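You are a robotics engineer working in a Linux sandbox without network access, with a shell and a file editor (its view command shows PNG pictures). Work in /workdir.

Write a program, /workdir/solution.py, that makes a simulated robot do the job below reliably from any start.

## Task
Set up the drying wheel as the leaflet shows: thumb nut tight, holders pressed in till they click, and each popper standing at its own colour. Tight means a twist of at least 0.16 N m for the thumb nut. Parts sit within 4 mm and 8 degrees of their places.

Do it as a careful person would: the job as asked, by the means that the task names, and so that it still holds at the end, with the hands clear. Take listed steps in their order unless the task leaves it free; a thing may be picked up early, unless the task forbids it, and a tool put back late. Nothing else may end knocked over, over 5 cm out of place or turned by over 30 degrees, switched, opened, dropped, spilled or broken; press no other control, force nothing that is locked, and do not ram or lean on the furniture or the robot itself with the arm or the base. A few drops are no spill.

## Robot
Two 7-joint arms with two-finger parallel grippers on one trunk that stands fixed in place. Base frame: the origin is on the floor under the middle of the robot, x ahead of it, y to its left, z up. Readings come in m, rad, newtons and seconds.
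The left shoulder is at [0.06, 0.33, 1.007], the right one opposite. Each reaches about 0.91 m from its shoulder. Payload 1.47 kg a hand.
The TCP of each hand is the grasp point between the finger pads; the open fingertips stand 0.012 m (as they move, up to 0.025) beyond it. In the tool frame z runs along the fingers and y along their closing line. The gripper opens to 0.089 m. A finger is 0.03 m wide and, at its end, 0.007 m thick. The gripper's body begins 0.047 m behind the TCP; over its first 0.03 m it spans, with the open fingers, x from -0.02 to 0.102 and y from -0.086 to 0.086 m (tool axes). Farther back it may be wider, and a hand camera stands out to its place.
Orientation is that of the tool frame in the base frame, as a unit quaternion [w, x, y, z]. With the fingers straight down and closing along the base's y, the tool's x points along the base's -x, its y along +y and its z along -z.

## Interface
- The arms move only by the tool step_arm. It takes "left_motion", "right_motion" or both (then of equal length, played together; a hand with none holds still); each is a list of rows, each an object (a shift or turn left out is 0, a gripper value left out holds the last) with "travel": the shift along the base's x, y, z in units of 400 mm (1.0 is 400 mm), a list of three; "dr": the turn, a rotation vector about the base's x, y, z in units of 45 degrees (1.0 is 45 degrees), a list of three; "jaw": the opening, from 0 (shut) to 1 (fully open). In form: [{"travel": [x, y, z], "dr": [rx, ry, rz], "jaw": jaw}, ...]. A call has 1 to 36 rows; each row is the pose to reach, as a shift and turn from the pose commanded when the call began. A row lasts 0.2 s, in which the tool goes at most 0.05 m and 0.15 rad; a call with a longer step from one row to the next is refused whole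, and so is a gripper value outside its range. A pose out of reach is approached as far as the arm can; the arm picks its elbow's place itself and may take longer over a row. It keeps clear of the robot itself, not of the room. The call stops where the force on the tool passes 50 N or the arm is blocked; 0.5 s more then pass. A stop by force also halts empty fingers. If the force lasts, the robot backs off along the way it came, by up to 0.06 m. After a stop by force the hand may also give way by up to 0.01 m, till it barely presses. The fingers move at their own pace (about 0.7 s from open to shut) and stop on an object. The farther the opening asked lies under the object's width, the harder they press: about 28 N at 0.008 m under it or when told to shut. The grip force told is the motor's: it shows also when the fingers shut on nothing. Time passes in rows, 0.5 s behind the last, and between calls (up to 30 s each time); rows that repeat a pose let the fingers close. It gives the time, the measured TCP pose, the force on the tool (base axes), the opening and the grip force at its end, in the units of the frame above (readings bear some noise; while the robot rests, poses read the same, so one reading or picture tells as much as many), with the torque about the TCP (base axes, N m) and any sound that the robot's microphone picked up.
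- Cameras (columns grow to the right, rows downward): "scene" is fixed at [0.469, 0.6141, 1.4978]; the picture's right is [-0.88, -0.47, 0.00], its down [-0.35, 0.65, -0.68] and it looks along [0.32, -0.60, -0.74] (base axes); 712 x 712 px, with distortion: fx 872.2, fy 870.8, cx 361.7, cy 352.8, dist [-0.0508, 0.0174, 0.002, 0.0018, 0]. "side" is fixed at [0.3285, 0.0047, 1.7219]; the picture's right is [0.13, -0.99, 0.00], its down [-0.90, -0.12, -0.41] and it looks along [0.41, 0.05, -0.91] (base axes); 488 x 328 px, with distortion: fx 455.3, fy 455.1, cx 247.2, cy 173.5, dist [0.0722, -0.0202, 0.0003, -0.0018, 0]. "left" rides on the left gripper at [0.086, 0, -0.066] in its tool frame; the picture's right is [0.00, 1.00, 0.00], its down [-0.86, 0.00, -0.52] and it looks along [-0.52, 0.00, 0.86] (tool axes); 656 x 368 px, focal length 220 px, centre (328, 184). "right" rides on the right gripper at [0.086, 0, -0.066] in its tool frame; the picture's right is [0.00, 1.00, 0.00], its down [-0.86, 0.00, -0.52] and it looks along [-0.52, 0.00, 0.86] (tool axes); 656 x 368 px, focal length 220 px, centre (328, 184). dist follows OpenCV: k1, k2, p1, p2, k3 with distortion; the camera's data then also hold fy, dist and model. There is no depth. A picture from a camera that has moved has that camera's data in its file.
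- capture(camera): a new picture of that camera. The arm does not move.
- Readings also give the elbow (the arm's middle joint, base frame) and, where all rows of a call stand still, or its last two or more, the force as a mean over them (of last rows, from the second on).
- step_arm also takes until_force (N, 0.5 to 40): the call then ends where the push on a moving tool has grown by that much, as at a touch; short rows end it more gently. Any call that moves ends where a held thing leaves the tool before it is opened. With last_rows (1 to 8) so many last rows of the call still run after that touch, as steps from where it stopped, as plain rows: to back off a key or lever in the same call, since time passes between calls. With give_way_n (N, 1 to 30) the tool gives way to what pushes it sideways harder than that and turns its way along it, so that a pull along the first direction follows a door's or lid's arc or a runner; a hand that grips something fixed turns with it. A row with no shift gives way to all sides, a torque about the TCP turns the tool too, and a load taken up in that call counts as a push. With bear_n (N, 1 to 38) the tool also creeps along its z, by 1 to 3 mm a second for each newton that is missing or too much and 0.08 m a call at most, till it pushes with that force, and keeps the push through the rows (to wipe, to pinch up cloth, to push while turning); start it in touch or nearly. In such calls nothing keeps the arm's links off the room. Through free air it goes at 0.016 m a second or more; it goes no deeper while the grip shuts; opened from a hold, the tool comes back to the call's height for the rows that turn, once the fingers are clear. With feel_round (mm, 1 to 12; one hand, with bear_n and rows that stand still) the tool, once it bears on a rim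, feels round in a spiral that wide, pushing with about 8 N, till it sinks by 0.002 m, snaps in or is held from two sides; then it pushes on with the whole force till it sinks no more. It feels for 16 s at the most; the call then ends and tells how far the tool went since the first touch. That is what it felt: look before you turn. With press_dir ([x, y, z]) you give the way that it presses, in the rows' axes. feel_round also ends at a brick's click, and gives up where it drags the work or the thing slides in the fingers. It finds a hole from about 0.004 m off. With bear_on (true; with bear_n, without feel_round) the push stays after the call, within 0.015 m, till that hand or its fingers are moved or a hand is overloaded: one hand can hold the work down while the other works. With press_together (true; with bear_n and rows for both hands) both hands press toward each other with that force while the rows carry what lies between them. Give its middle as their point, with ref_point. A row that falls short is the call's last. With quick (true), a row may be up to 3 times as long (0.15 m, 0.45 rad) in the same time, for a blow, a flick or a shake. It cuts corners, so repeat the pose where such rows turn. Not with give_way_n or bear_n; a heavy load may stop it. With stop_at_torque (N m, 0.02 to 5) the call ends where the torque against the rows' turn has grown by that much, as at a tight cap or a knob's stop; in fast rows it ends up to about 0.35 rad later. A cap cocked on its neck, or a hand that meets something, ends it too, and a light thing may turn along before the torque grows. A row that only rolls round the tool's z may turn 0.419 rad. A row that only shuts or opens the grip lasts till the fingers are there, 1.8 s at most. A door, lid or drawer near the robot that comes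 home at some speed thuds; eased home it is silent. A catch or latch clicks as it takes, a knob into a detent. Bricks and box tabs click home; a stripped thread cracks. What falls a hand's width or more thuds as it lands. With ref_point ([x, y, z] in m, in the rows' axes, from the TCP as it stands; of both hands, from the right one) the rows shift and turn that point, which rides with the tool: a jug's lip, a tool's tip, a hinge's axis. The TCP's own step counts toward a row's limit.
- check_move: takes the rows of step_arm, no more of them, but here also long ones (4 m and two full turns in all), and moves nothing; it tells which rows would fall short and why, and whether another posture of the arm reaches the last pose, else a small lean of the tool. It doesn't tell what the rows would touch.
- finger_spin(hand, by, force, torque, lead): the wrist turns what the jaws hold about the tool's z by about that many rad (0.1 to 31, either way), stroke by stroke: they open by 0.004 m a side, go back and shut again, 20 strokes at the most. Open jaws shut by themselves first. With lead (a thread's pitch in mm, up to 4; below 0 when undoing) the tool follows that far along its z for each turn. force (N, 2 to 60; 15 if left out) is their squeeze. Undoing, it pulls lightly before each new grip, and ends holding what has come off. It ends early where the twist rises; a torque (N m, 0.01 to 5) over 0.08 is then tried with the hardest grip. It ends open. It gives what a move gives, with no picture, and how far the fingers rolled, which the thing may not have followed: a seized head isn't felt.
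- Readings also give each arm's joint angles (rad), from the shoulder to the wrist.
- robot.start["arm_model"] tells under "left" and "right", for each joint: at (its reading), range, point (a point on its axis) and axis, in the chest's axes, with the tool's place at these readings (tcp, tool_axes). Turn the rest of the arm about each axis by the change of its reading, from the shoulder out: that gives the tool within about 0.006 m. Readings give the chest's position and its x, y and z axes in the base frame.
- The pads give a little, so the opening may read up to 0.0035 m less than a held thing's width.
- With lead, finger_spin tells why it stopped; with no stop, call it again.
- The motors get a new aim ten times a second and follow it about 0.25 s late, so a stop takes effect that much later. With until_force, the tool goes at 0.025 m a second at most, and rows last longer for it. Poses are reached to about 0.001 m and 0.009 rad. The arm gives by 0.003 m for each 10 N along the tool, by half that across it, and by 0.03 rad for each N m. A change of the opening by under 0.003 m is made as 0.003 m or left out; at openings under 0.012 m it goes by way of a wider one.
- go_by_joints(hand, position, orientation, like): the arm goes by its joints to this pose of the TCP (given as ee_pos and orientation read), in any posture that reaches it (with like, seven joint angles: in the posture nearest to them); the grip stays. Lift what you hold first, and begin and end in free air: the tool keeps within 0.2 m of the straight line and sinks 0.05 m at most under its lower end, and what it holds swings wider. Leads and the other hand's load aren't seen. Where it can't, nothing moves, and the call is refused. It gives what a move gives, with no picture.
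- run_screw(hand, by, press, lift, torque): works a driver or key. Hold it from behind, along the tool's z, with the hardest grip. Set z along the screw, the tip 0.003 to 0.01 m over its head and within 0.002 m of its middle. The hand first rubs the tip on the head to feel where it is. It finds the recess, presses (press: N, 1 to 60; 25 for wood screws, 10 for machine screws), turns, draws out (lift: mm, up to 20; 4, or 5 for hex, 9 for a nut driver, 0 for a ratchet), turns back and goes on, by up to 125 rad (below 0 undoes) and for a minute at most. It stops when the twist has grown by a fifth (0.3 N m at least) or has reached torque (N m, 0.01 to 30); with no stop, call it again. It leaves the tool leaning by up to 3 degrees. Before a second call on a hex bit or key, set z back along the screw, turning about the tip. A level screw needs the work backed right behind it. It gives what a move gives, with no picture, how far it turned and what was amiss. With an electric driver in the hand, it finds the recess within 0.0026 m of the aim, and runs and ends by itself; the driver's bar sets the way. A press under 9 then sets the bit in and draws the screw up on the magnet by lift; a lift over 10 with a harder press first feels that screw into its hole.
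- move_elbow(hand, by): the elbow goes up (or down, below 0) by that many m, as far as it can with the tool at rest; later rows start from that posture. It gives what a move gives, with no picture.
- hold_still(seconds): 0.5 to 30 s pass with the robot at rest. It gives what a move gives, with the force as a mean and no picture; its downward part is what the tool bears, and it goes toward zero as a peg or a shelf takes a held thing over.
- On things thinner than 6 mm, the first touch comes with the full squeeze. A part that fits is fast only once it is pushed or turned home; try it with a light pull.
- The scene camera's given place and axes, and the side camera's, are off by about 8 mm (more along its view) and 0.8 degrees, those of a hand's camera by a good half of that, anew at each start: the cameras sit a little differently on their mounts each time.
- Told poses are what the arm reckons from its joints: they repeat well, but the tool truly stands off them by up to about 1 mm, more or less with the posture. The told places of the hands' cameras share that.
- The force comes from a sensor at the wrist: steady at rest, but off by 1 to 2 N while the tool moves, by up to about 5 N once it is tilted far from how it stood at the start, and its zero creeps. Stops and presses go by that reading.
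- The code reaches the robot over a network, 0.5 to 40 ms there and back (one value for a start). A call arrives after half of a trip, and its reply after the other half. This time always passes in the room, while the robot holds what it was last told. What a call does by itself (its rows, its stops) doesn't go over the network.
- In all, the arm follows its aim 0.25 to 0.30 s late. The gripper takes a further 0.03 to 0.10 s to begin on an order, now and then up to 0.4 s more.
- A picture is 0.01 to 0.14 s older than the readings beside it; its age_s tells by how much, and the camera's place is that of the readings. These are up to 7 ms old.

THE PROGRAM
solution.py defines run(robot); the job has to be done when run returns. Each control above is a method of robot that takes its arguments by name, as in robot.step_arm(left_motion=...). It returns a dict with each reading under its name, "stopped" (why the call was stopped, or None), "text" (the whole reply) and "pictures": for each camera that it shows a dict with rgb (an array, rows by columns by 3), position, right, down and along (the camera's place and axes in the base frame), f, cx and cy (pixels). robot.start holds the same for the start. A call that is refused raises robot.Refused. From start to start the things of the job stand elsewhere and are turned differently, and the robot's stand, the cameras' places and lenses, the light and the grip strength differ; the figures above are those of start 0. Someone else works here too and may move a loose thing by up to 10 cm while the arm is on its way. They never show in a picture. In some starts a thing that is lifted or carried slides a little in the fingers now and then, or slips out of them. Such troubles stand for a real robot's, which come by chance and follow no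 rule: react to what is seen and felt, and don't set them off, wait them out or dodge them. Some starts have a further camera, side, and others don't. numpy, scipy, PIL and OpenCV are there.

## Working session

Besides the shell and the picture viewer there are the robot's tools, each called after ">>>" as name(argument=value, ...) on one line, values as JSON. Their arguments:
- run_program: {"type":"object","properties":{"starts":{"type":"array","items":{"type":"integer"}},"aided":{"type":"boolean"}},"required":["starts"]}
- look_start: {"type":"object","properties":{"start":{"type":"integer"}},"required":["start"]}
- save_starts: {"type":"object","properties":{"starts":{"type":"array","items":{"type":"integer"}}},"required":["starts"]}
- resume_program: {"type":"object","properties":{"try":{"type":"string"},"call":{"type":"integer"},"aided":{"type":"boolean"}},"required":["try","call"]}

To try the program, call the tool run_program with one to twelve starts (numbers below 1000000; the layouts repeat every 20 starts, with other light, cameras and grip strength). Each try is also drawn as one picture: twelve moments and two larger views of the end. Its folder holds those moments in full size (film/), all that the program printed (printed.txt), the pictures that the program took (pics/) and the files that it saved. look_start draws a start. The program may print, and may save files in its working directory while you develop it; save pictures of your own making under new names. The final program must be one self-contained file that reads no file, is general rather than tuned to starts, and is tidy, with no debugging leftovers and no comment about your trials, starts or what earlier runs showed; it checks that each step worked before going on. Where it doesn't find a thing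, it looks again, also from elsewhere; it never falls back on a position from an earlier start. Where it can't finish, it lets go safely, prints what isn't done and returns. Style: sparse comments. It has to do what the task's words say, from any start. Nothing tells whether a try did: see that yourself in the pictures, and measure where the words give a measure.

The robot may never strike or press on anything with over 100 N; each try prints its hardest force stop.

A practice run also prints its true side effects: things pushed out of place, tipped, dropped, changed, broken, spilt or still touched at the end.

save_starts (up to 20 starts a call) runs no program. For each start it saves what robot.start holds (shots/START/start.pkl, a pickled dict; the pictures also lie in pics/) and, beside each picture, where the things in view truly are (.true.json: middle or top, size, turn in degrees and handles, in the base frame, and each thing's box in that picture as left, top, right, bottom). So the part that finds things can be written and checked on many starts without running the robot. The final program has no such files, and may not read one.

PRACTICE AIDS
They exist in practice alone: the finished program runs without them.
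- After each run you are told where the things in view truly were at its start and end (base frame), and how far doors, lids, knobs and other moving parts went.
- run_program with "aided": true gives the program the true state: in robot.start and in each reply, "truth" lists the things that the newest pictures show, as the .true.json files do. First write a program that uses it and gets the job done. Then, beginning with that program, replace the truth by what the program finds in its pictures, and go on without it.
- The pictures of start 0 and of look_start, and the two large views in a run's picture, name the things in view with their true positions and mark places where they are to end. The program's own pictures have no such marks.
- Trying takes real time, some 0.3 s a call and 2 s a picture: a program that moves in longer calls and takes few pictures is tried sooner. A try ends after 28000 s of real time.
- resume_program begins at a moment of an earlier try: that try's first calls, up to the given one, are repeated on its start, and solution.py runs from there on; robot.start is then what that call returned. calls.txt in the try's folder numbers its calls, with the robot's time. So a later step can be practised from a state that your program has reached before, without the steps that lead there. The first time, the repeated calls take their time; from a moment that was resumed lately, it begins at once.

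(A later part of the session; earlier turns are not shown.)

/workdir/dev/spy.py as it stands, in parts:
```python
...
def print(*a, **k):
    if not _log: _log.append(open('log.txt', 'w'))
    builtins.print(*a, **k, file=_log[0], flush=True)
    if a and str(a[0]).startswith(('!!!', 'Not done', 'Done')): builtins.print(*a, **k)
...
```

```bash
cd /workdir; cat dev/p3_job.py
```

```text
# ---------------------------------------------------------------- the job

# Where the camera looks down from (x, y), in rounds; later rounds are for what has not been found.
LOOKOUTS = [[(0.60, -0.15), (0.72, -0.15), (0.76, 0.05), (0.74, 0.18), (0.66, 0.24), (0.58, 0.18), (0.62, 0.02)],
            [(0.48, -0.28), (0.48, -0.08), (0.48, 0.12), (0.60, -0.36), (0.76, -0.28)]]
# Head (from the arm's bearing) and lean in degrees, and distance, of the looks that calibrate a camera.
CALIBRATION_LOOKS = [(0, 31, 0.24), (-65, 12, 0.18), (0, 31, 0.18), (0, 8, 0.18), (65, 12, 0.18), (110, 0, 0.18),
                     (-110, 0, 0.18)]
ATTEMPTS = 5
TWIST = 0.25     # N m on the thumb nut
OPENING = 0.018  # how much wider than a part the fingers open


def standing(base, point, yaw):
    """The pose at a point of the base, square to it and facing yaw."""
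    return base * upright(point, yaw - base.yaw)


def distance_to_path(points, start, end):
    way = (end - start)[:2]
    share = np.clip((points - start)[:, :2] @ way / (way @ way + 1e-9), 0, 1)
    return np.linalg.norm((points - start)[:, :2] - share[:, None] * way, axis=1)


class Job:
    def __init__(self, robot):
        self.robot = robot
        self.hands = [Hand(robot, 'right'), Hand(robot, 'left')]
        self.busy = None
        self.mat = None
        self.parts = []
        self.wheel = self.motor = None
        self.ring_colours = None
        self.mounted = []
        self.seated, self.standing = {}, {}

    # ---- moving about

    def others(self, *parts):
        return [part for part in self.parts if part not in parts]

    def spares(self, shape):
        return [part for part in self.parts if part.shape is shape and part not in self.mounted]

    def passing_height(self, start, goal, load=None, grip=None):
        """A TCP height at which the hand and its load clear everything between two poses."""
        height = self.mat + 0.15
        for part in self.others(load):
            points = np.vstack(part.hulls())
            near = distance_to_path(points, start.at, goal.at) < 0.1
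            height = max(height, points[near, 2].max(initial=0) + 0.045)
            if load:
                hanging = Part(load.shape, start * grip)
                below = start.at[2] - np.vstack(hanging.hulls())[:, 2].min()
                radius = max(r for profile in load.shape.solids for _, r in profile)
                near = distance_to_path(points, hanging.pose.at, goal(grip.at)) < radius + 0.025
                height = max(height, points[near, 2].max(initial=0) + below + 0.015)
        return height

    def travel(self, hand, goal, gap=None):
        """Up, across and, feeling the way, down."""
        height = self.passing_height(hand.tool, goal, hand.load, hand.grip)
        if hand.tool.at[2] < height - 0.002:
            hand.go(hand.tool.shifted((height - hand.tool.at[2]) * UP))
        hand.go(goal.shifted(max(height - goal.at[2], 0) * UP), gap)
        if goal.at[2] < height:
            hand.go(goal, stride=0.005, until_force=10)

    def park(self, hand):
        goal = Pose(hand.shoulder + 0.5 * level(0.3 * hand.sign) + 0.03 * UP, attitude(0, 0))
        if hand.tool.at[2] < goal.at[2] - 0.06:
            self.travel(hand, goal)
        if hand.joints[1] < 0:
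            hand.unfold(goal)
        elif apart(hand.tool.at, goal.at) > 0.01:
            hand.go(goal)

    def use(self, hand):
        """Give this hand the table to itself."""
        if self.busy is not hand:
            self.park(self.hands[hand is self.hands[0]])
            self.park(hand)
            self.busy = hand
        if self.wheel and hand.mat is None:
            self.calibrate(hand)
        if self.wheel:
            for part in self.others(*self.mounted, self.wheel):
                part.pose = part.pose.shifted((hand.mat - self.mat) * UP)
            self.mat = hand.mat

    def look_down(self, hand, point, distance):
        """A picture from straight above, or from as near to that as the arm reaches."""
        tool = aimed(np.array(point), distance, 0.5 * hand.bearing(point), CAMERA_DOWN)
        if self.mat is None:
            hand.go(hand.within_reach(tool))
        else:
            tool = tool.shifted(max(self.passing_height(tool, tool) - tool.at[2], 0) * UP)
            self.travel(hand, hand.within_reach(tool), FULL_GAP)
        return hand.look()

    # ---- finding things

    def search_wheel(self):
        for x, y in sum(LOOKOUTS, []):
            hand = self.hands[y > 0]
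            self.use(hand)
            view = self.look_down(hand, (x, y, hand.shoulder[2]), 0.12)
            heights = np.arange(0.6, 0.9, 0.015) if self.mat is None else self.mat + np.arange(-0.01, 0.1, 0.015)
            pose = find_wheel(view, view.eye, 0.3, heights)
            if pose:
                return pose
        raise Trouble('the wheel is not in sight')

    def calibrate(self, hand):
        """Measure how the hand's camera sits on its mount, from several looks at the wheel."""
        hand.mount, hand.white = Pose(np.zeros(3)), np.ones(3)
        centre, sightings = self.wheel.pose.at, []
        for head, lean, distance in CALIBRATION_LOOKS:
            head = hand.bearing(centre) - hand.sign * np.radians(head)
            tool = hand.within_reach(aimed(centre, distance, head, np.radians(lean)))
            if sightings:
                hand.go(tool)
            else:
                self.travel(hand, tool, FULL_GAP)
            view = hand.look()
            seen = find_wheel(view, centre, 0.04, centre[2] + np.arange(-0.024, 0.025, 0.008))
            if seen:
                sightings.append((view, seen))
                centre = sightings[0][1].at
            if len(sightings) == 6:
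                break
        if len(sightings) < 4:
            raise Trouble('the wheel is not where it was seen')
        mount, pose, misfit = camera_mount(sightings)
        if misfit > 1.5:
            raise Trouble('the looks at the wheel do not agree')
        view, seen = sightings[0]
        white = view.colour(seen(circle((0, 0, 0), 0.038, 36)))
        hand.mount, hand.white = mount, white / white.mean()
        hand.mat = pose.at[2] - DISC_HEIGHT - MOTOR.rest * (self.wheel in self.mounted)
        self.wheel.pose = facing_like(pose, self.wheel.pose)

    def meet_wheel(self):
        pose = self.search_wheel()
        self.mat = pose.at[2] - DISC_HEIGHT
        self.wheel = Part(WHEEL, pose)
        self.parts = [self.wheel]
        hand = min(self.hands, key=lambda hand: apart(hand.shoulder, pose.at))
        self.use(hand)
        self.read_wheel(hand)

    def read_wheel(self, hand):
        """Find the wheel's pin hole and the colours of its rings."""
        for distance in (0.2, 0.26):
            view = self.look_down(hand, self.wheel.pose.at, distance)
            pose = find_wheel(view, self.wheel.pose.at, 0.11, [self.mat + DISC_HEIGHT])
            pose = pose and pin_hole_facing(view, pose)
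            colours = pose and [view.colour(pose(circle(seat, 0.012, 24))) for seat in SEATS]
            if colours and all(colour is not None for colour in colours):
                self.wheel.pose, self.ring_colours = upright(pose.at, pose.yaw), colours
                return
        raise Trouble('the pin hole and rings of the wheel cannot be made out')

    def take_stock(self, wanted):
        """Look over the table until as many loose parts of each shape are seen as wanted."""
        hand, views = self.busy, []
        for lookouts in LOOKOUTS:
            views += [self.look_down(hand, (x, y, self.mat), 0.31) for x, y in lookouts]
            middle = np.mean([view.eye for view in views], axis=0)
            for shape, count in wanted.items():
                self.parts = self.others(*self.spares(shape))
                poses = find_parts(views, shape, (middle[0], middle[1], self.mat + shape.rest), 0.42)
                for pose in poses:
                    if len(self.spares(shape)) < count and not self.taken(pose.at):
                        self.parts.append(Part(shape, pose))
                        if shape is POPPER:
                            colours = [face_colour(view, shape, pose) for view in views if apart(view.eye, pose.at) < 0.25]
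                            self.parts[-1].colour = max((c for c in colours if c is not None), key=saturation)
            if all(len(self.spares(shape)) == count for shape, count in wanted.items()):
                return
        raise Trouble('not in sight: ' + ', '.join(s.name for s, n in wanted.items() if len(self.spares(s)) < n))

    def taken(self, point):
        """Whether a known part already stands at this place."""
        return any(apart(point, part.pose.at) < max(r for profile in part.shape.solids for _, r in profile) * 0.8 + 0.008
                   for part in self.parts)

    def measure_motor(self, hand):
        flange = self.motor.pose.at
        views = [self.look_down(hand, flange, 0.19)]
        poses = find_parts(views, MOTOR, flange, 0.12)
        if not poses:
            raise Trouble('the motor is not where it was seen')
        flange = poses[0].at
        for head in (0.7, -0.7):
            tool = aimed(flange, 0.19, hand.bearing(flange) + head, np.radians(12))
            if hand.spare_reach(tool) > 0.005:
                self.travel(hand, tool)
                views.append(hand.look())
        pose, met = track(views, MOTOR, poses[0], loose(0.002, 0.002), (2, 1.5, 1.5))
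        pose = pin_facing(views[:1], pose)
        if met < 0.5 or not pose:
            raise Trouble("the motor's flange and pin cannot be made out")
        self.motor.pose = pose

    def follow(self, view, part, spread=(0.003, 0.0005)):
        """Update a part that should be about where it was. Tells whether it is."""
        view = view.past(self.others(part), part.pose.at[2])
        faces = [] if part is self.wheel else round_faces(view, part.shape, part.pose.at, 0.012)
        starts = [part.pose, *(Pose(face, part.pose.turn) for face in faces)]
        pose, met = best_track([view], part.shape, starts, loose(*spread), (6, 4, 2.5, 1.5, 1.5)[bool(faces):])
        if met < (0.55 if part is self.wheel else 0.4):
            return False
        if part is self.wheel:
            for rider in [*self.seated.values(), *self.standing.values()]:
                rider.pose = pose * part.pose.inverse() * rider.pose
        part.pose = pose
        return True

    def follow_wheel(self, view):
        if not self.follow(view, self.wheel, (0.002, 0.001, 0.01, 0.06)):
            raise Trouble('the wheel is not where it was seen')

    def follow_load(self, hand, view):
        """Measure how the load sits in the fingers, as it may have slid or tipped there."""
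        part, pads = hand.load, hand.tool((0, 0, 0.015))
        x, y, _ = hand.tool.turn.as_matrix().T
        arm = part.pose.at - pads
        freedom = np.array([[*(0.001 * y), 0, 0, 0], [*(0.002 * UP), 0, 0, 0], [*(0.001 * x), 0, 0, 0],
                            [*np.cross(0.03 * y, arm), *(0.03 * y)], [*np.cross(0.01 * x, arm), *(0.01 * x)],
                            [0, 0, 0, *(0.03 * part.pose.axis)]])
        starts = [Pose(pads - slide * UP, Rot.from_rotvec(tip * y)) * part.pose.shifted(-pads)
                  for tip, slide in product((0, -0.07, 0.07), (0, 0.003, 0.006))]
        if part.shape is WHEEL:
            pose, met = best_track([view], WHEEL, starts, freedom)
        else:
            pose, met = best_track([view], part.shape, starts[:3], freedom[:2])
        if part.shape in (HOLDER, POPPER):
            tipped, tipped_met = best_track([view], part.shape, starts, freedom[:5])
            alike = np.linalg.norm(pose.axis - tipped.axis) < 0.035 and apart(pose.at, tipped.at) < 0.002
            if not alike and tipped_met > met + 0.1:
                pose, met = tipped, tipped_met
        if met > 0.35:
            part.pose = pose
            hand.hold(part)

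    def follow_popper(self, view, seat):
        """Measure how a popper leans in its holder. Gives how far its top is off, or None if it is not there."""
        popper = self.popper_for[seat]
        foot = upright(self.seated[seat].pose.at - PEG_DEPTH * UP)
        top = foot.at + POPPER.length * UP
        view = view.past(self.others(popper), top[2] + 0.01)
        freedom = np.vstack([[[*np.cross(axis, POPPER.length * UP), *axis] for axis in 0.05 * np.eye(3)[:2]],
                             loose(0.0005, 0.0005)])
        leans = [np.cross(UP, face - top) / POPPER.length for face in round_faces(view, POPPER, top, 0.011) or [top]]
        starts = [foot * Pose(np.zeros(3), Rot.from_rotvec(lean)) * upright(POPPER.length * UP) for lean in leans]
        pose, met = best_track([view], POPPER, starts, freedom, (2.5, 1.5, 1.5))
        if met < 0.35:
            return None
        popper.pose = pose
        return (pose.at - foot.at) * (1, 1, 0)

    # ---- picking and placing

    def fence(self):
        """Points round the kit that stand for whatever is beside it."""
        corners = self.kit[ConvexHull(self.kit).vertices]
        posts = np.vstack([np.linspace(a, b, int(apart(a, b) / 0.012) + 2)
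                           for a, b in zip(corners, np.roll(corners, 1, 0))])
        return np.vstack([np.column_stack([posts, np.full(len(posts), self.mat + z)]) for z in (0.06, 0.08, 0.1)])

    def crowding(self, part, point):
        """A function that rates how near a hand comes to other things while it has the part at this point."""
        shape, clouds = part.shape, []
        for points in (np.vstack([other.cloud() for other in self.others(part)]), self.fence()):
            off = np.linalg.norm(points[:, :2] - point[:2], axis=1)
            clouds.append(points[(off > shape.width / 2) & (off < 0.16) & (points[:, 2] > point[2] - shape.dip)])

        def rate(tool):
            kit, fence = (clearance(tool, shape.width + OPENING, points) for points in clouds)
            return 200 * max(0.012 - kit, 0) + 60 * max(0.008 - fence, 0)
        return rate

    def plan(self, part, place, hands=None):
        """The cost, hand, lean and heads at both ends of the best way to take a part to its place."""
        shape, best = part.shape, (np.inf,)
        ends = (part.pose.at, place.at)
        crowding = [self.crowding(part, end) for end in ends]
        heads = np.radians(np.arange(-120, 121, 10))
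        for hand, lean in product(hands or self.hands, np.radians(np.arange(0, 33, 4))):
            grip = grip_on(shape, lean)
            bite_lost = 0.015 * np.sin(lean) / (shape.crown + shape.dip)
            tools = [upright(end, hand.bearing(end)) * grip for end in ends]
            if bite_lost > 0.5 or min(hand.spare_reach(tool) for tool in tools) < 0:
                continue
            height = self.passing_height(*tools, part, grip.inverse())

            def cost(k, head):
                tool, swing = upright(ends[k], head) * grip, abs(head - hand.bearing(ends[k]))
                spare = min(hand.spare_reach(tool), hand.spare_reach(tool.shifted((height - tool.at[2]) * UP)))
                if spare < 0.004 or swing > 2.3:
                    return np.inf
                return crowding[k](tool) + 50 * max(0.025 - spare, 0) + 0.1 * swing

            first = hand.bearing(ends[0]) + heads
            second = first + wrap(place.yaw - part.pose.yaw) if shape is WHEEL else hand.bearing(ends[1]) + heads
            picks, puts = (np.array([cost(k, head) for head in row]) for k, row in enumerate((first, second)))
            i, j = [(picks + puts).argmin()] * 2 if shape is WHEEL else (picks.argmin(), puts.argmin())
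            total = picks[i] + puts[j] + lean + 3 * bite_lost + 0.3 * (hand is not self.busy)
            if total < best[0]:
                best = (total, hand, lean, first[i], second[j])
        if not np.isfinite(best[0]):
            raise Trouble('the %s is out of reach' % shape.name)
        return best

    def search(self, part):
        """Look for a part that is not where it was."""
        if part.shape is WHEEL:
            part.pose = self.search_wheel()
            self.read_wheel(self.busy)
            part.lost = False
            return
        view = self.look_down(self.busy, (*part.pose.at[:2], self.mat), 0.25)
        self.parts.remove(part)
        centre = (*part.pose.at[:2], self.mat + part.shape.rest)
        poses = [pose for pose in find_parts([view], part.shape, centre, 0.13) if not self.taken(pose.at)]
        self.parts.append(part)
        if not poses:
            raise Trouble('the %s is not in sight' % part.shape.name)
        part.pose, part.lost = poses[0], False

    def take(self, part, place, hands=None):
        """Pick up a part for this place. Gives the hand and the yaw at which to put the part there."""
        shape = part.shape
        for _ in range(4):
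            if part.lost:
                self.search(part)
            _, hand, lean, head, last_head = self.plan(part, place, hands)
            self.use(hand)
            grip, planned = grip_on(shape, lean), part.pose
            above = (shape.crown + shape.dip + 0.012) * UP
            self.travel(hand, upright(part.pose.at + above, head) * grip, shape.width + OPENING)
            part.lost = not self.follow(hand.look(), part)
            if part.lost or apart(planned.at, part.pose.at) > 0.008:
                continue
            hand.go(upright(part.pose.at + above, head) * grip, exact=True)
            if hand.move(upright(part.pose.at, head) * grip, stride=0.005, settle=2, until_force=6):
                raise Trouble('the fingers met something beside the %s' % shape.name)
            part.lost = not self.follow(hand.look(), part, (0.002, 0.0005))
            if part.lost:
                continue
            hand.jaws(0)
            if abs(hand.gap - shape.width + 0.001) > 0.003:
                hand.jaws(shape.width + OPENING)
                continue
            if shape is not WHEEL:
                part.pose = upright(part.pose.at, head)
            part.home = part.pose
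            hand.hold(part)
            hand.grip.at[1] = 0
            hand.move(hand.tool.shifted(0.025 * UP), stride=0.008)
            return hand, place.yaw if shape is WHEEL else last_head
        raise Trouble('the %s could not be gripped' % shape.name)

    def hover(self, hand, place, height, follow_base, aside=0.0):
        """Bring the load over its place. One picture shows both the load and the base that it goes on."""
        def over(shift=0.0):
            return hand.placing(place().shifted(height * UP - shift * level(place().yaw)))

        self.travel(hand, over(aside))
        for _ in range(3):
            view = hand.look()
            self.follow_load(hand, view)
            follow_base(view)
            if np.linalg.norm(over(aside).at - hand.tool.at) < 0.003:
                return hand.go(over(), exact=True)
            hand.go(over(aside))
        raise Trouble('the %s does not come to rest over its place' % hand.load.shape.name)

    def touch_down(self, hand, place, force, stride=0.0016, **options):
        """Lower the load until it touches. Gives how far it then stands above its place."""
        down = (place.at[2] - hand.load.pose.at[2] - 0.004) * UP
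        hand.move(hand.tool.shifted(down), stride=stride, settle=2, until_force=force, **options)
        return hand.load.pose.at[2] - place.at[2]

    def insert(self, hand, place, near, **options):
        """Lower a small load to within near of its place, tapping round for the hole if need be."""
        above = self.touch_down(hand, place, 3, **options)
        middle = hand.tool.shifted(0.002 * UP)
        for offset in [np.zeros(3), *np.vstack([circle((0, 0, 0), 0.0009 * k, 2 + 4 * k) for k in (1, 2, 3)])]:
            if above < near:
                break
            hand.go(hand.tool.shifted(0.002 * UP))
            hand.go(Pose(np.append(middle.at[:2], hand.tool.at[2]) + offset, middle.turn), exact=True)
            above = self.touch_down(hand, place, 2.5, 0.001, **options)
        if not -0.004 < above < near:
            raise Trouble('the %s does not go into its place' % hand.load.shape.name)
        return above

    def leave(self, hand):
        """Let go of the load and rise clear of it."""
        shape = hand.load.shape
        hand.release(shape.width + OPENING)
        hand.go(hand.tool.shifted((shape.crown + shape.dip + 0.012) * UP))


    def put_back(self, hand):
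        """Set the load down where it was picked up, or else straight under the hand."""
        part = hand.load
        try:
            self.hover(hand, lambda: part.home, 0.02, lambda view: None)
            self.insert(hand, part.home, 0.005)
        except (Trouble, self.robot.Refused):
            if not hand.load:
                return
            hand.move(hand.tool.shifted((self.mat - hand.tool.at[2]) * UP), stride=0.005, until_force=3)
            part.lost = True
        self.leave(hand)
        part.pose = part.home

    def attempt(self, step, *arguments):
        """Do a step, starting it afresh when something goes wrong."""
        for tries_left in range(ATTEMPTS, 0, -1):
            try:
                if self.busy and self.busy.load:
                    self.put_back(self.busy)
                return step(*arguments)
            except (Trouble, self.robot.Refused) as trouble:
                print('!!! Trouble:', trouble)
                if tries_left == 1:
                    raise
```

```bash
cd /workdir; cat dev/p4_steps.py; cat dev/spy.py; cat dev/exp3.py
```

```text
    # ---- the leaflet's steps

    def survey(self):
        self.mounted = []
        self.meet_wheel()
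        self.take_stock({MOTOR: 1, COLLAR: 1, HOLDER: 6, NUT: 1, POPPER: 6})
        self.motor, = self.spares(MOTOR)
        self.mounted.append(self.motor)
        self.kit = np.vstack([circle(part.pose.at, 0.055, 12) for part in self.parts])[:, :2]
        poppers = self.spares(POPPER)
        unlike = [[np.linalg.norm(hue(ring) - hue(popper.colour)) for popper in poppers] for ring in self.ring_colours]
        self.popper_for = [poppers[k] for k in linear_sum_assignment(unlike)[1]]

    def on_wheel(self, point, yaw=0.0):
        return standing(self.wheel.pose, point, yaw)

    def let_go_at(self, hand, place, spread=(0.002, 0.002)):
        """Leave the load at its place and see that it stays there."""
        part = hand.load
        self.leave(hand)
        part.lost = not self.follow(hand.look(), part, spread)
        if part.lost or np.linalg.norm(part.pose.at - place.at) > 0.004 or part.pose.tilt > 0.06:
            raise Trouble('the %s does not sit in its place' % part.shape.name)

    def mount_wheel(self):
        self.measure_motor(self.busy)
        place = self.motor.pose.shifted(DISC_HEIGHT * UP)
        hand, _ = self.take(self.wheel, place)
        self.hover(hand, lambda: place, SHAFT_HEIGHT + 0.008, lambda view: None)
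        if self.touch_down(hand, place, 6, give_way_n=2) > 0.004:
            hand.feel_round(8)
        if not -0.003 < self.wheel.pose.at[2] - place.at[2] < 0.004:
            raise Trouble('the wheel does not go down over the shaft and pin')
        self.let_go_at(hand, place, (0.003, 0.003, 0.02, 0.05))
        self.mounted.append(self.wheel)

    def mount_collar(self):
        collar, = self.spares(COLLAR)
        point = (HUB_HEIGHT + COLLAR.length) * UP
        hand, yaw = self.take(collar, self.on_wheel(point))
        self.hover(hand, lambda: self.on_wheel(point, yaw), 0.023, self.follow_wheel)
        self.insert(hand, self.on_wheel(point), 0.004, give_way_n=2)
        self.let_go_at(hand, self.on_wheel(point))
        self.mounted.append(collar)

    def start_nut(self):
        nut, = self.spares(NUT)
        point = (SHAFT_HEIGHT - DISC_HEIGHT + NUT.length - 0.001) * UP
        hand = min(self.hands, key=lambda hand: apart(hand.shoulder, self.wheel.pose.at))
        hand, yaw = self.take(nut, self.on_wheel(point), [hand])
        self.hover(hand, lambda: self.on_wheel(point, yaw), 0.007, self.follow_wheel)
        self.insert(hand, self.on_wheel(point), 0.005)
        self.let_go_at(hand, self.on_wheel(point))
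        self.mounted.append(nut)

    def tighten_nut(self):
        hand, nut = self.busy, self.mounted[-1]
        middle = np.append((nut.pose.at + self.wheel.pose.at)[:2] / 2, nut.pose.at[2])
        tool = upright(middle, hand.bearing(middle)) * grip_on(NUT, 0)
        self.travel(hand, tool.shifted(0.024 * UP), NUT.width + OPENING)
        hand.go(tool, exact=True)
        for _ in range(5):
            reply = hand.read(self.robot.finger_spin(hand=hand.side, by=31, force=15, torque=TWIST, lead=THREAD_PITCH_MM))
            if reply['stopped']:
                break
        hand.jaws(NUT.width + OPENING)
        hand.go(hand.tool.shifted(0.03 * UP))
        view = hand.look()
        self.follow_wheel(view)
        tight = self.on_wheel((HUB_HEIGHT + COLLAR.length + NUT.length) * UP)
        nut.pose = tight.shifted(0.003 * UP)
        if not self.follow(view, nut, (0.001, 0.005)) or np.linalg.norm(nut.pose.at - tight.at) > 0.004:
            raise Trouble('the thumb nut is not down on the collar')
        if 'rose to the torque' not in reply['text']:
            raise Trouble('the thumb nut is not tight')

    def seat_holder(self, seat):
        point = SEATS[seat] + HOLDER_BODY * UP
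        holder = min(self.spares(HOLDER), key=lambda part: -1 if part.lost or part.home else
                     self.plan(part, self.on_wheel(point))[0])
        hand, yaw = self.take(holder, self.on_wheel(point))
        self.hover(hand, lambda: self.on_wheel(point, yaw), 0.013, self.follow_wheel)
        hand.clicked = False
        above = self.insert(hand, self.on_wheel(point), 0.0105)
        hand.press(20, hand.tool.at[2] - above - 0.005)
        if hand.clicked:
            self.centre_wheel(hand, seat)
        self.leave(hand)
        self.follow_wheel(hand.look())
        holder.pose = self.on_wheel(point)
        self.press_home(hand, holder)
        self.mounted.append(holder)
        self.seated[seat] = holder

    def press_home(self, hand, holder):
        """Press on a holder with the edge of the fingertips until it has clicked and sits flat."""
        gap, (head, lean, _) = 0.006, hand.angles(hand.tool)
        turn = attitude(head, max(lean, 0.2))
        tool = Pose(holder.pose.at - turn.apply((-0.015, 0, fingertip(gap))), turn)
        hand.go(tool.shifted(0.011 * UP), gap, exact=True)
        if hand.move(tool.shifted(-0.005 * UP), stride=0.0016, settle=2, until_force=3) and not hand.clicked:
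            hand.press(45, tool.at[2] - 0.007)
        clicked, hand.clicked = hand.clicked, False
        if clicked:
            hand.press(18, tool.at[2] - 0.005)
        for _ in range(2):
            hand.move(tool.shifted(0.02 * UP), stride=0.005, settle=1)
        if not clicked:
            raise Trouble('a holder does not click')

    def centre_wheel(self, hand, seat):
        """With a seated holder in hand, turn the wheel to the middle of its play on the pin."""
        spoke, wanted = hand.load.pose.at - self.wheel.pose.at, self.motor.pose.turn.apply(SEATS[seat])
        angle = np.clip(wrap(np.arctan2(*wanted[1::-1]) - np.arctan2(*spoke[1::-1])), -0.08, 0.08)
        if abs(angle) > 0.012:
            hand.nudge(angle * np.cross(UP, spoke), angle * UP)

    def popper_place(self, seat, yaw=0.0):
        return upright(self.seated[seat].pose.at + (POPPER.length - PEG_DEPTH) * UP, yaw)

    def stand_popper(self, seat):
        popper, holder = self.popper_for[seat], self.seated[seat]

        def follow_base(view):
            self.follow_wheel(view)
            self.follow(view, holder, (0.001, 0.0003))

        hand, yaw = self.take(popper, self.popper_place(seat))
        self.hover(hand, lambda: self.popper_place(seat, yaw), 0.025, follow_base, 0.012)
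        self.insert(hand, self.popper_place(seat), 0.006)
        self.leave(hand)
        view = hand.look()
        self.follow_wheel(view)
        if self.follow_popper(view, seat) is None:
            popper.lost = True
            raise Trouble('a popper does not stand in its holder')
        self.mounted.append(popper)
        self.standing[seat] = popper

    def cage(self, seat, off):
        """The hand and tool pose at which the fingers close along a popper's lean."""
        popper, top = self.standing[seat], self.popper_place(seat)
        rate, ways = self.crowding(popper, popper.pose.at), []
        for hand, side, skew, lean in product(self.hands, (-1, 1), (0, -0.2, 0.2, -0.4, 0.4), np.arange(0, 0.6, 0.07)):
            head = np.arctan2(off[1], off[0]) + side * np.pi / 2 + skew
            tool = upright(top.at + 0.016 * UP - 0.1 * off, head) * grip_on(POPPER, lean)
            swing = abs(wrap(head - hand.bearing(top.at)))
            if hand.spare_reach(tool.shifted(0.035 * UP)) > 0.005 and swing < 2.3:
                ways.append((rate(tool) + lean + 0.1 * swing + 3 * abs(skew) + (hand is not self.busy), hand, tool))
        if not ways:
            raise Trouble('a leaning popper is out of reach')
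        return min(ways, key=lambda way: way[0])[1:]

    def straighten(self, hand, tool):
        """Close the fingers round a leaning popper, short of a grip, so that it rocks upright."""
        self.travel(hand, tool.shifted(0.035 * UP), POPPER.width + 0.026)
        hand.go(tool, exact=True)
        for slack in (0.0145, 0.0105, 0.0065, 0.0025):
            hand.jaws(POPPER.width + slack)
        self.robot.hold_still(seconds=1.5)
        hand.jaws(POPPER.width + 0.026)
        hand.go(tool.shifted(0.035 * UP))

    def inspect(self):
        """Look the wheel over from above, and straighten the poppers that lean."""
        for _ in range(8):
            view = self.look_down(self.busy, self.wheel.pose.at, 0.24)
            self.follow_wheel(view)
            offs = {seat: self.follow_popper(view, seat) for seat in self.standing}
            if any(off is None for off in offs.values()):
                raise Trouble('a popper is missing from its holder')
            cages = [self.cage(seat, off) for seat, off in offs.items() if np.linalg.norm(off) > 0.0035]
            if not cages:
                return
            if all(hand is not self.busy for hand, _ in cages):
                self.use(cages[0][0])
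                continue
            for hand, tool in cages:
                if hand is self.busy:
                    self.straighten(hand, tool)
        raise Trouble('a popper keeps leaning in its holder')

    def far_first(self):
        return sorted(range(6), key=lambda seat: -self.wheel.pose(SEATS[seat])[0])

    def work(self):
        for step in (self.survey, self.mount_wheel, self.mount_collar, self.start_nut, self.tighten_nut):
            self.attempt(step)
        for step, seat in product((self.seat_holder, self.stand_popper), self.far_first()):
            self.attempt(step, seat)
        self.attempt(self.inspect)


def hue(colour):
    return np.log(colour / colour.sum())

# dev only: logs calls, replays them offline
import pickle, re, sys
np.set_printoptions(precision=4, suppress=True, linewidth=200)
import builtins
_log = []
def print(*a, **k):
    if not _log: _log.append(open('log.txt', 'w'))
    builtins.print(*a, **k, file=_log[0], flush=True)
    if a and str(a[0]).startswith(('!!!', 'Not done', 'Done')): builtins.print(*a, **k)
class Spy:
    def __init__(s, robot):
        s.r = robot; s.start = robot.start; s.Refused = robot.Refused; s.n = 0; s.truth = robot.start.get('truth')
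        s.f = open('spy.pkl', 'wb'); pickle.dump(('start', {}, robot.start), s.f); s.last = None
    def __getattr__(s, name):
        def call(**kw):
            o = getattr(s.r, name)(**kw); s.n += 1
            pickle.dump((name, kw, o), s.f); s.f.flush()
            if o.get('truth'): s.truth = o['truth']
            if name == 'capture': return o
            h = kw.get('hand') or ('left' if 'left_motion' in kw else 'right')
            opts = {k: v for k, v in kw.items() if 'motion' not in k and k != 'press_dir'}
            extra = [l[:200] for l in o['text'].split('\n') if not l.startswith(('t:', 'left_', 'right_', 'chest', 'right joints allow', 'left joints allow')) and l != o['stopped']]
            if set(opts) - {'until_force'} or extra or o['stopped']:
                print('  #%d' % s.n, h[0], o['t'], opts, o[h + '_ee_pos'], 'F', o[h + '_contact_force'], 'M', o[h + '_moment'], 'gap', o[h + '_finger_gap'], re.sub(r'stopped in row (\d+).*as much as was asked.*', r'TOUCH \1', o['stopped'] or '')[:200], extra or '')
            return o
        return call
def mm(v): return np.round(np.array(v) * 1000, 1).tolist()
def deg(v): return np.round(np.degrees(v), 1).tolist()
def wrapm(cls, name, after):
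    f = getattr(cls, name)
    def g(self, *a, **k):
        pre = after(self, a, None, True)
        r = f(self, *a, **k); after(self, a, (r, pre), False); return r
    setattr(cls, name, g)
def _follow(job, a, r, pre):
    if pre: return a[1].pose
    p = a[1].pose; print('  #%d follow' % job.robot.n, a[1].shape.name, r[0], 'met %.2f' % LAST[0], mm(p.at), 'd', mm(p.at - r[1].at), 'yaw', deg(p.yaw), 'tilt', deg(p.tilt))
def _load(job, a, r, pre):
    h = a[0]
    if pre: return h.grip
    t = min(job.robot.truth or [], key=lambda t: np.linalg.norm(np.array(t['centre']) - h.load.pose.at), default=None)
    mid = h.load.pose((0, 0, (h.load.shape.crown + (0.006 if h.load.shape is POPPER else 0) - h.load.shape.length) / 2))
    print('  #%d load' % job.robot.n, h.load.shape.name, 'met %.2f' % LAST[0], 'd(tool)', mm(h.grip.at - r[1].at), 'rot', deg((h.grip.turn * r[1].turn.inv()).as_rotvec()), 'gap', h.gap, t and ('ERR', mm(mid - t['centre']), t['tilt']))
def _plan(job, a, r, pre):
    if not pre and sys._getframe(2).f_code.co_name == 'take': print('PLAN', a[0].shape.name, mm(a[0].pose.at), '->', mm(a[1].at), 'cost %.2f' % r[0][0], r[0][1].side, deg(r[0][2:]))
def _stock(job, a, r, pre):
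    if not pre: print('STOCK mat', mm(job.mat), [(p.shape.name[:6], np.round(p.pose.at * 1000).astype(int).tolist()) for p in job.parts])
def _cal(job, a, r, pre):
    if not pre: print('CAL', a[0].side, mm(a[0].mount.at), deg(a[0].mount.turn.as_rotvec()), 'wheel', mm(job.wheel.pose.at), deg(job.wheel.pose.yaw), 'white', a[0].white)
def _lower(job, a, r, pre):
    if not pre: print('  lower ->', mm(r[0]))
def _pop(job, a, r, pre):
    if not pre: print('  #%d lean' % job.robot.n, a[1], None if r[0] is None else mm(r[0][:2]))
LAST = [0]
_track = track
def track(*a, **k):
    r = _track(*a, **k); LAST[0] = r[1]; return r
_best = best_track
def best_track(*a, **k):
    r = _best(*a, **k); LAST[0] = r[1]; return r
for n, f in (('follow', _follow), ('follow_load', _load), ('plan', _plan), ('take_stock', _stock), ('calibrate', _cal), ('touch_down', _lower), ('follow_popper', _pop)):
    if hasattr(Job, n): wrapm(Job, n, f)
def save_job(job, name):
    P = lambda p: (p.at, p.turn.as_quat())
    ix = job.parts.index
    st = dict(mat=job.mat, parts=[(p.shape.name, P(p.pose), p.colour) for p in job.parts], rings=job.ring_colours, kit=job.kit,
              mounted=[ix(p) for p in job.mounted], seated={k: ix(p) for k, p in job.seated.items()}, standing={k: ix(p) for k, p in job.standing.items()},
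              busy=job.hands.index(job.busy), pf=[ix(p) if p in job.parts else None for p in job.popper_for], hands=[(P(h.mount), h.white, h.mat) for h in job.hands], extra=[(p.lost, p.home and P(p.home)) for p in job.parts])
    pickle.dump(st, open(name + '.job', 'wb')); print('SAVED', name, 'call', job.robot.n)
def load_job(robot, path):
    st = pickle.load(open(path, 'rb')); Q = lambda p: Pose(p[0], Rot.from_quat(p[1]))
    job = Job(robot); S = {s.name: s for s in (MOTOR, WHEEL, COLLAR, NUT, HOLDER, POPPER)}
    job.mat, job.ring_colours, job.kit = st['mat'], st['rings'], st['kit']
    job.parts = [Part(S[n], Q(p), c) for n, p, c in st['parts']]
    for p, (lost, home) in zip(job.parts, st.get('extra', [])): p.lost, p.home = lost, home and Q(home)
    job.mounted = [job.parts[i] for i in st['mounted']]
    job.seated = {k: job.parts[i] for k, i in st['seated'].items()}; job.standing = {k: job.parts[i] for k, i in st['standing'].items()}
    job.wheel, job.motor = [next(p for p in job.parts if p.shape is s) for s in (WHEEL, MOTOR)]
    job.busy = job.hands[st['busy']]
    job.popper_for = [None if i is None else job.parts[i] for i in st.get('pf', [])]
    for h, (m, w, c) in zip(job.hands, st['hands']): h.mount, h.white, h.mat = Q(m), w, (job.mat if c is True else c or None)
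    return job
def truth(job, names, cam='scene'):
    o = job.robot.capture(camera=cam)
    print("  TRUTH", [(t["name"][-3:], *np.round(np.array(t["centre"]) * 1000).astype(int).tolist(), int(t["yaw"]), t["tilt"]) for t in o.get('truth') or [] if any(n in t['name'] for n in names.split()) and (t['name'] not in ('popper', 'lure holder') or t['centre'][1] < 0.12)])
VERBOSE = True
# practice drops: open the fingers somewhere on the next level carry
SLIP = {'armed': None}
_play = Hand.play
def play(hand, rows, **options):
    far = np.linalg.norm(rows[-1].get('travel', [0, 0, 0])[:2]) * 0.4
    if SLIP['armed'] is not None and hand.load and far > 0.05:
        i = int(SLIP['armed'] * (len(rows) - 1)); SLIP['armed'] = None
        rows = [dict(r) for r in rows[:i + 3]]
        for r in rows[i:]: r['jaw'] = (hand.load.shape.width + 0.012) / FULL_GAP
        print('!!! practice drop of', hand.load.shape.name, 'call', hand.robot.n)
        hand.robot.step_arm(**{hand.side + '_motion': rows})
        rows, options = [{'jaw': 0}] * 2, {}
    return _play(hand, rows, **options)
Hand.play = play
_attempt = Job.attempt
def attempt(job, step, *a):
    def logged(*a):
        print('===', step.__name__, *a, 'call', job.robot.n)
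        try: return step(*a)
        except (Trouble, job.robot.Refused):
            for cam in ('scene', job.busy.side): truth(job, 'wheel collar nut holder popper', cam)
            if hasattr(job, 'popper_for'): save_job(job, 'trouble%d' % job.robot.n)
            raise
    _attempt(job, logged, *a)
    save_job(job, step.__name__ + ''.join(map(str, a)))
Job.attempt = attempt
def run(robot):
    job = Job(Spy(robot))
    try: job.work(); print('Done')
    except (Trouble, robot.Refused) as e: print('Not done', e)
    truth(job, 'wheel collar nut holder popper', job.busy.side)
    job.park(job.busy)
```

```bash
cd /workdir; cat dev/exp5.py; cat tmp/spylog.py; cat tmp/t28.py; cat tmp/t29.py; ls runs | tail -20; python3 - <<'E'
import json,glob
f=sorted(glob.glob('shots/0/*.true.json')+glob.glob('shots/0/pics/*.true.json'));print(f)
d=json.load(open([x for x in f if 'scene' in x][0]))
for t in (d if isinstance(d,list) else d.get('things',d)): print({k:v for k,v in t.items() if k!='box'})
E
```

```text
def run(robot):
    o = robot.hold_still(seconds=0.5)
    robot.start = {**pickle.load(open('/workdir/shots/1/start.pkl','rb')), **o}
    job = load_job(Spy(robot), '/workdir/runs/%s/%s.job' % (RUN, JOB))
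    rng = np.random.default_rng(SEED)
    out = []
    todo = [(POPPER, s) for s in job.far_first()] if job.seated else [(COLLAR, 0), (NUT, 0)] + [(HOLDER, s) for s in job.far_first()]
    for shape, seat in todo:
        if shape is POPPER and rng.random() < 0.2:
            job.stand_popper(seat); continue
        part = job.spares(shape)[rng.integers(len(job.spares(shape)))] if shape is not POPPER else job.popper_for[seat]
        point = SEATS[seat] + HOLDER_BODY * UP if shape is HOLDER else 0.045 * UP
        place = (lambda yaw=0: job.on_wheel(point, yaw)) if shape is not POPPER else (lambda yaw=0: job.popper_place(seat, yaw))
        try:
            hand, yaw = job.take(part, place())
            SLIP['armed'] = rng.random() * 0.9
            job.hover(hand, lambda: place(yaw), 0.02, lambda v: None)
        except Trouble as t:
            print(t)
        hand = job.busy; at = part.pose.at; views = []
        job.parts.remove(part)
        if hand.tool.at[2] < 1.0: hand.go(hand.within_reach(hand.tool.shifted(0.03 * UP)))
        for off in [np.zeros(3), *circle((0, 0, 0), 0.1, 4)]:
            job.look_down(hand, (at[0] + off[0], at[1] + off[1], job.mat), 0.29); views.append(job.robot.n)
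        out.append(dict(shape=shape.name, at=at, views=views, home=part.home and part.home.at, colour=part.colour))
        save_job(job, 'drop%d' % len(out))
    pickle.dump(out, open('drops.pkl', 'wb'))
import pickle
def calls(run):
    out=[]
    with open(f'/workdir/runs/{run}/spy.pkl','rb') as f:
        while True:
            try: out.append(pickle.load(f))
            except EOFError: return out
import sys,pickle,numpy as np,cv2,itertools
sys.path.insert(0,'/workdir/tmp')
from spylog import calls
G={}; exec(''.join(open('/workdir/dev/'+f).read() for f in ('p1_vision.py','p2_hand.py')),G)
globals().update({k:v for k,v in G.items() if not k.startswith('__')})
data={'thumb nut':[],'clamp collar':[]}
for run in ['024_start%d'%s for s in (12,13,14,15,16,17,18,19)]+['026_start21','026_start23']:
    st=pickle.load(open('/workdir/runs/%s/start_nut.job'%run,'rb')); m=st['hands'][1][0]; mount=Pose(m[0],Rot.from_quat(m[1]))
    n0=0
    for n,(name,kw,o) in enumerate(calls(run)):
        if n>330: break
        if 'left_orientation' in o: L=o
        if name=='capture' and kw['camera']=='left':
            w,x,y,z=L['left_orientation']; tool=Pose(np.array(L['left_ee_pos']),Rot.from_quat([x,y,z,w]))
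            for t in o['truth']:
                if t['name'] in data and apart(t['centre'],tool.at)<0.012 and t['centre'][2]<0.77 and tool.at[2]<0.82:
                    v=View(o['pictures']['left'],mount,st['hands'][1][1],[tool(h) for h in finger_hulls(L['left_finger_gap'])])
                    data[t['name']].append((v,upright((*t['centre'][:2],t['foot_top_z'][1]))))
print({k:len(v) for k,v in data.items()})
def test(name,shape):
    r=[track([v],shape,p,loose(0.002,0.002),(4,2.5,1.5,1.5)) for v,p in data[name][:24]]
    d=np.array([a[0].at-p.at for a,(v,p) in zip(r,data[name])])*1000
    return 'met %.3f'%np.mean([a[1] for a in r]),d.mean(0).round(2),d.std(0).round(2)
for R,hole,h in [(0.0157,0.0044,0.010),(0.0157,0.0046,0.010),(0.0157,0.0044,0.009),(0.0157,0.0044,0.008),(0.0156,0.0045,0.0095)]:
    print(R,hole,h,test('thumb nut',Shape('n',rims(R,hole),[tube(0,-h,R)],rest=0)))
for R,hole in [(0.0117,0.0049),(0.0117,0.005),(0.0117,0.0051),(0.0116,0.005)]:
    print(R,hole,test('clamp collar',Shape('n',rims(R,hole),[tube(0,-0.008,R)],rest=0)))
ims=[]
for k in data:
    row=[]
    for v,p in data[k][1:12:2]:
        q=v.project(p.at); x,y=int(q[0])-40,int(q[1])-45
        row.append(cv2.resize(np.clip((v.rgb[y:y+80,x:x+80]/255)**0.5*255,0,255).astype(np.uint8),None,fx=3,fy=3,interpolation=cv2.INTER_CUBIC))
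    ims.append(np.hstack(row))
cv2.imwrite('/workdir/tmp/a.png',np.vstack(ims)[...,::-1])
exec(open('/workdir/tmp/t23.py').read().split("if __name__")[0])
# does the in-hand fit come back from a wrong tilt?
def fit(v,sh,tool,prior,tips):
    pads=tool((0,0,0.015)); x,y,_=tool.turn.as_matrix().T; arm=prior.at-pads
    fr=np.array([[*(0.001*y),0,0,0],[*(0.002*UP),0,0,0],[*(0.001*x),0,0,0],[*np.cross(0.03*y,arm),*(0.03*y)],[*np.cross(0.01*x,arm),*(0.01*x)]])
    starts=[Pose(pads-s*UP,Rot.from_rotvec(t*y))*prior.shifted(-pads) for t in tips for s in (0,0.004)]
    return best_track([v],sh,starts,fr[FR])
for FR in ([0,1,2,3,4],[0,1,3]):
  for name in ('popper','holder'):
    for wrong in (0,-0.07,0.07):
        res=[]
        for r in [r for r in L if r['shape']==name][::3][:16]:
            sh=S[name]; v=view_of(r); tool=Q(r['tool']); prior=Q(r['prior']); pads=tool((0,0,0.015)); y=tool.turn.apply([0,1,0])
            if err(r,prior)[1]>1: continue
            p,met=fit(v,sh,tool,Pose(pads,Rot.from_rotvec(wrong*y))*prior.shifted(-pads),(0,-0.04,0.04,-0.08,0.08,-0.12,0.12))
            res.append(np.degrees((p.turn*prior.turn.inv()).as_rotvec()@y))
        print(FR,name,wrong,np.round(res,1).tolist())
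023_start5
024_start12
024_start13
024_start14
024_start15
024_start16
024_start17
024_start18
024_start19
025_start12
026_start20
026_start21
026_start22
026_start23
027_start21
028_start23
029_start23
030_start21
031_start14
032_start15
['shots/0/pics/000_left.true.json', 'shots/0/pics/000_right.true.json', 'shots/0/pics/000_scene.true.json', 'shots/0/pics/000_side.true.json']
{'name': 'turner motor', 'centre': [0.676, 0.025, 0.801], 'size': [0.11, 0.11, 0.103], 'yaw': -90.0, 'tilt': 0, 'foot_top_z': [0.749, 0.852]}
{'name': 'drying wheel', 'centre': [0.756, -0.155, 0.761], 'size': [0.17, 0.17, 0.024], 'yaw': -150.0, 'tilt': 0, 'foot_top_z': [0.749, 0.773]}
{'name': 'clamp collar', 'centre': [0.596, -0.11, 0.753], 'size': [0.024, 0.024, 0.008], 'yaw': -90.0, 'tilt': 0, 'foot_top_z': [0.749, 0.757]}
{'name': 'popper', 'centre': [0.741, 0.215, 0.806], 'size': [0.022, 0.022, 0.106], 'yaw': 60.0, 'tilt': 0, 'foot_top_z': [0.753, 0.859]}
{'name': 'popper', 'centre': [0.811, 0.27, 0.806], 'size': [0.022, 0.022, 0.106], 'yaw': 85.0, 'tilt': 0, 'foot_top_z': [0.753, 0.859]}
{'name': 'popper', 'centre': [0.741, 0.16, 0.806], 'size': [0.022, 0.022, 0.106], 'yaw': 110.0, 'tilt': 0, 'foot_top_z': [0.753, 0.859]}
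{'name': 'popper', 'centre': [0.811, 0.16, 0.806], 'size': [0.022, 0.022, 0.106], 'yaw': 60.0, 'tilt': 0, 'foot_top_z': [0.753, 0.859]}
{'name': 'popper', 'centre': [0.811, 0.215, 0.806], 'size': [0.022, 0.022, 0.106], 'yaw': 85.0, 'tilt': 0, 'foot_top_z': [0.753, 0.859]}
{'name': 'popper', 'centre': [0.741, 0.27, 0.806], 'size': [0.022, 0.022, 0.106], 'yaw': 110.0, 'tilt': 0, 'foot_top_z': [0.753, 0.859]}
{'name': 'thumb nut', 'centre': [0.596, -0.185, 0.757], 'size': [0.032, 0.032, 0.016], 'yaw': -90.0, 'tilt': 0, 'foot_top_z': [0.749, 0.765]}
{'name': 'lure holder', 'centre': [0.656, 0.27, 0.768], 'size': [0.018, 0.018, 0.03], 'yaw': -90.0, 'tilt': 0, 'foot_top_z': [0.753, 0.783]}
{'name': 'lure holder', 'centre': [0.656, 0.215, 0.768], 'size': [0.018, 0.018, 0.03], 'yaw': -90.0, 'tilt': 0, 'foot_top_z': [0.753, 0.783]}
{'name': 'lure holder', 'centre': [0.656, 0.16, 0.768], 'size': [0.018, 0.018, 0.03], 'yaw': -90.0, 'tilt': 0, 'foot_top_z': [0.753, 0.783]}
{'name': 'lure holder', 'centre': [0.586, 0.27, 0.768], 'size': [0.018, 0.018, 0.03], 'yaw': -90.0, 'tilt': 0, 'foot_top_z': [0.753, 0.783]}
{'name': 'lure holder', 'centre': [0.586, 0.215, 0.768], 'size': [0.018, 0.018, 0.03], 'yaw': -90.0, 'tilt': 0, 'foot_top_z': [0.753, 0.783]}
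{'name': 'lure holder', 'centre': [0.586, 0.16, 0.768], 'size': [0.018, 0.018, 0.03], 'yaw': -90.0, 'tilt': 0, 'foot_top_z': [0.753, 0.783]}
```

```bash
cd /workdir; cat tmp/t23.py; python3 - <<'E'
import pickle,collections
L=pickle.load(open('/workdir/tmp/loads.pkl','rb'))
print(collections.Counter(r['shape'] for r in L)); print(L[0].keys())
E
nproc; free -g | head -2
```

```text
import sys,pickle,numpy as np
G={}; exec(''.join(open('/workdir/dev/'+f).read() for f in ('p1_vision.py','p2_hand.py')),G)
globals().update({k:v for k,v in G.items() if not k.startswith('__')})
np.set_printoptions(precision=1,suppress=True,linewidth=200)
L=pickle.load(open('/workdir/tmp/loads.pkl','rb'))
S={s.name:s for s in (WHEEL,COLLAR,NUT,HOLDER,POPPER)}; Q=lambda p:Pose(p[0],Rot.from_quat(p[1]))
def view_of(r):
    v=View.__new__(View); v.__dict__.update(r['view']); v.rgb=v.rgb.astype(np.float32); return v
def err(r,pose):
    sh=S[r['shape']]; mid=pose((0,0,(sh.crown+(0.006 if sh is POPPER else 0)-sh.length)/2))
    t=min(r['truth'],key=lambda t:np.linalg.norm(np.array(t['centre'])-mid)); return mid-t['centre'],t['tilt']
if __name__=='__main__':
    res={}
    for r in L:
        sh=S[r['shape']]
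        if sh is WHEEL: continue
        v=view_of(r); tool=Q(r['tool']); prior=Q(r['prior']); x,y,_=tool.turn.as_matrix().T
        if err(r,prior)[1]>5: continue
        w,_=track([v],WHEEL,Q(r['wheel']),loose(0.002,0.001,0.01,0.06))
        we=w.at-[t for t in r['truth'] if 'wheel' in t['name']][0]['centre']
        fr=np.array([[*(0.001*y),0,0,0],[0,0,0.002,0,0,0],[*(0.001*level(np.arctan2(x[1],x[0]))),0,0,0]])
        alts={'prior':prior,'old':Q(r['old']),'y':track([v],sh,prior,fr[:1])[0],'yz':track([v],sh,prior,fr[:2])[0],'yx':track([v],sh,prior,fr[[0,2]])[0]}
        h=level(np.arctan2(x[1],x[0]))
        for k,p in alts.items():
            e=err(r,p)[0]; rel=e-we
            res.setdefault((r['shape'],k),[]).append([e@h,e@y,e[2],rel@h,rel@y])
    for k,v in sorted(res.items()):
        v=np.array(v)*1000; print('%-24s'%(k,),len(v),'mean',v.mean(0),'rms',np.sqrt((v**2).mean(0)).round(2).tolist(),'max',np.abs(v).max(0))
Counter({'holder': 30, 'popper': 30, 'clamp collar': 8, 'wheel': 5, 'thumb nut': 5})
dict_keys(['run', 'n', 'shape', 'prior', 'tool', 'gap', 'truth', 'view', 'wheel', 'old'])
2
               total        used        free      shared  buff/cache   available
Mem:               3           0           3           0           0           3
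```

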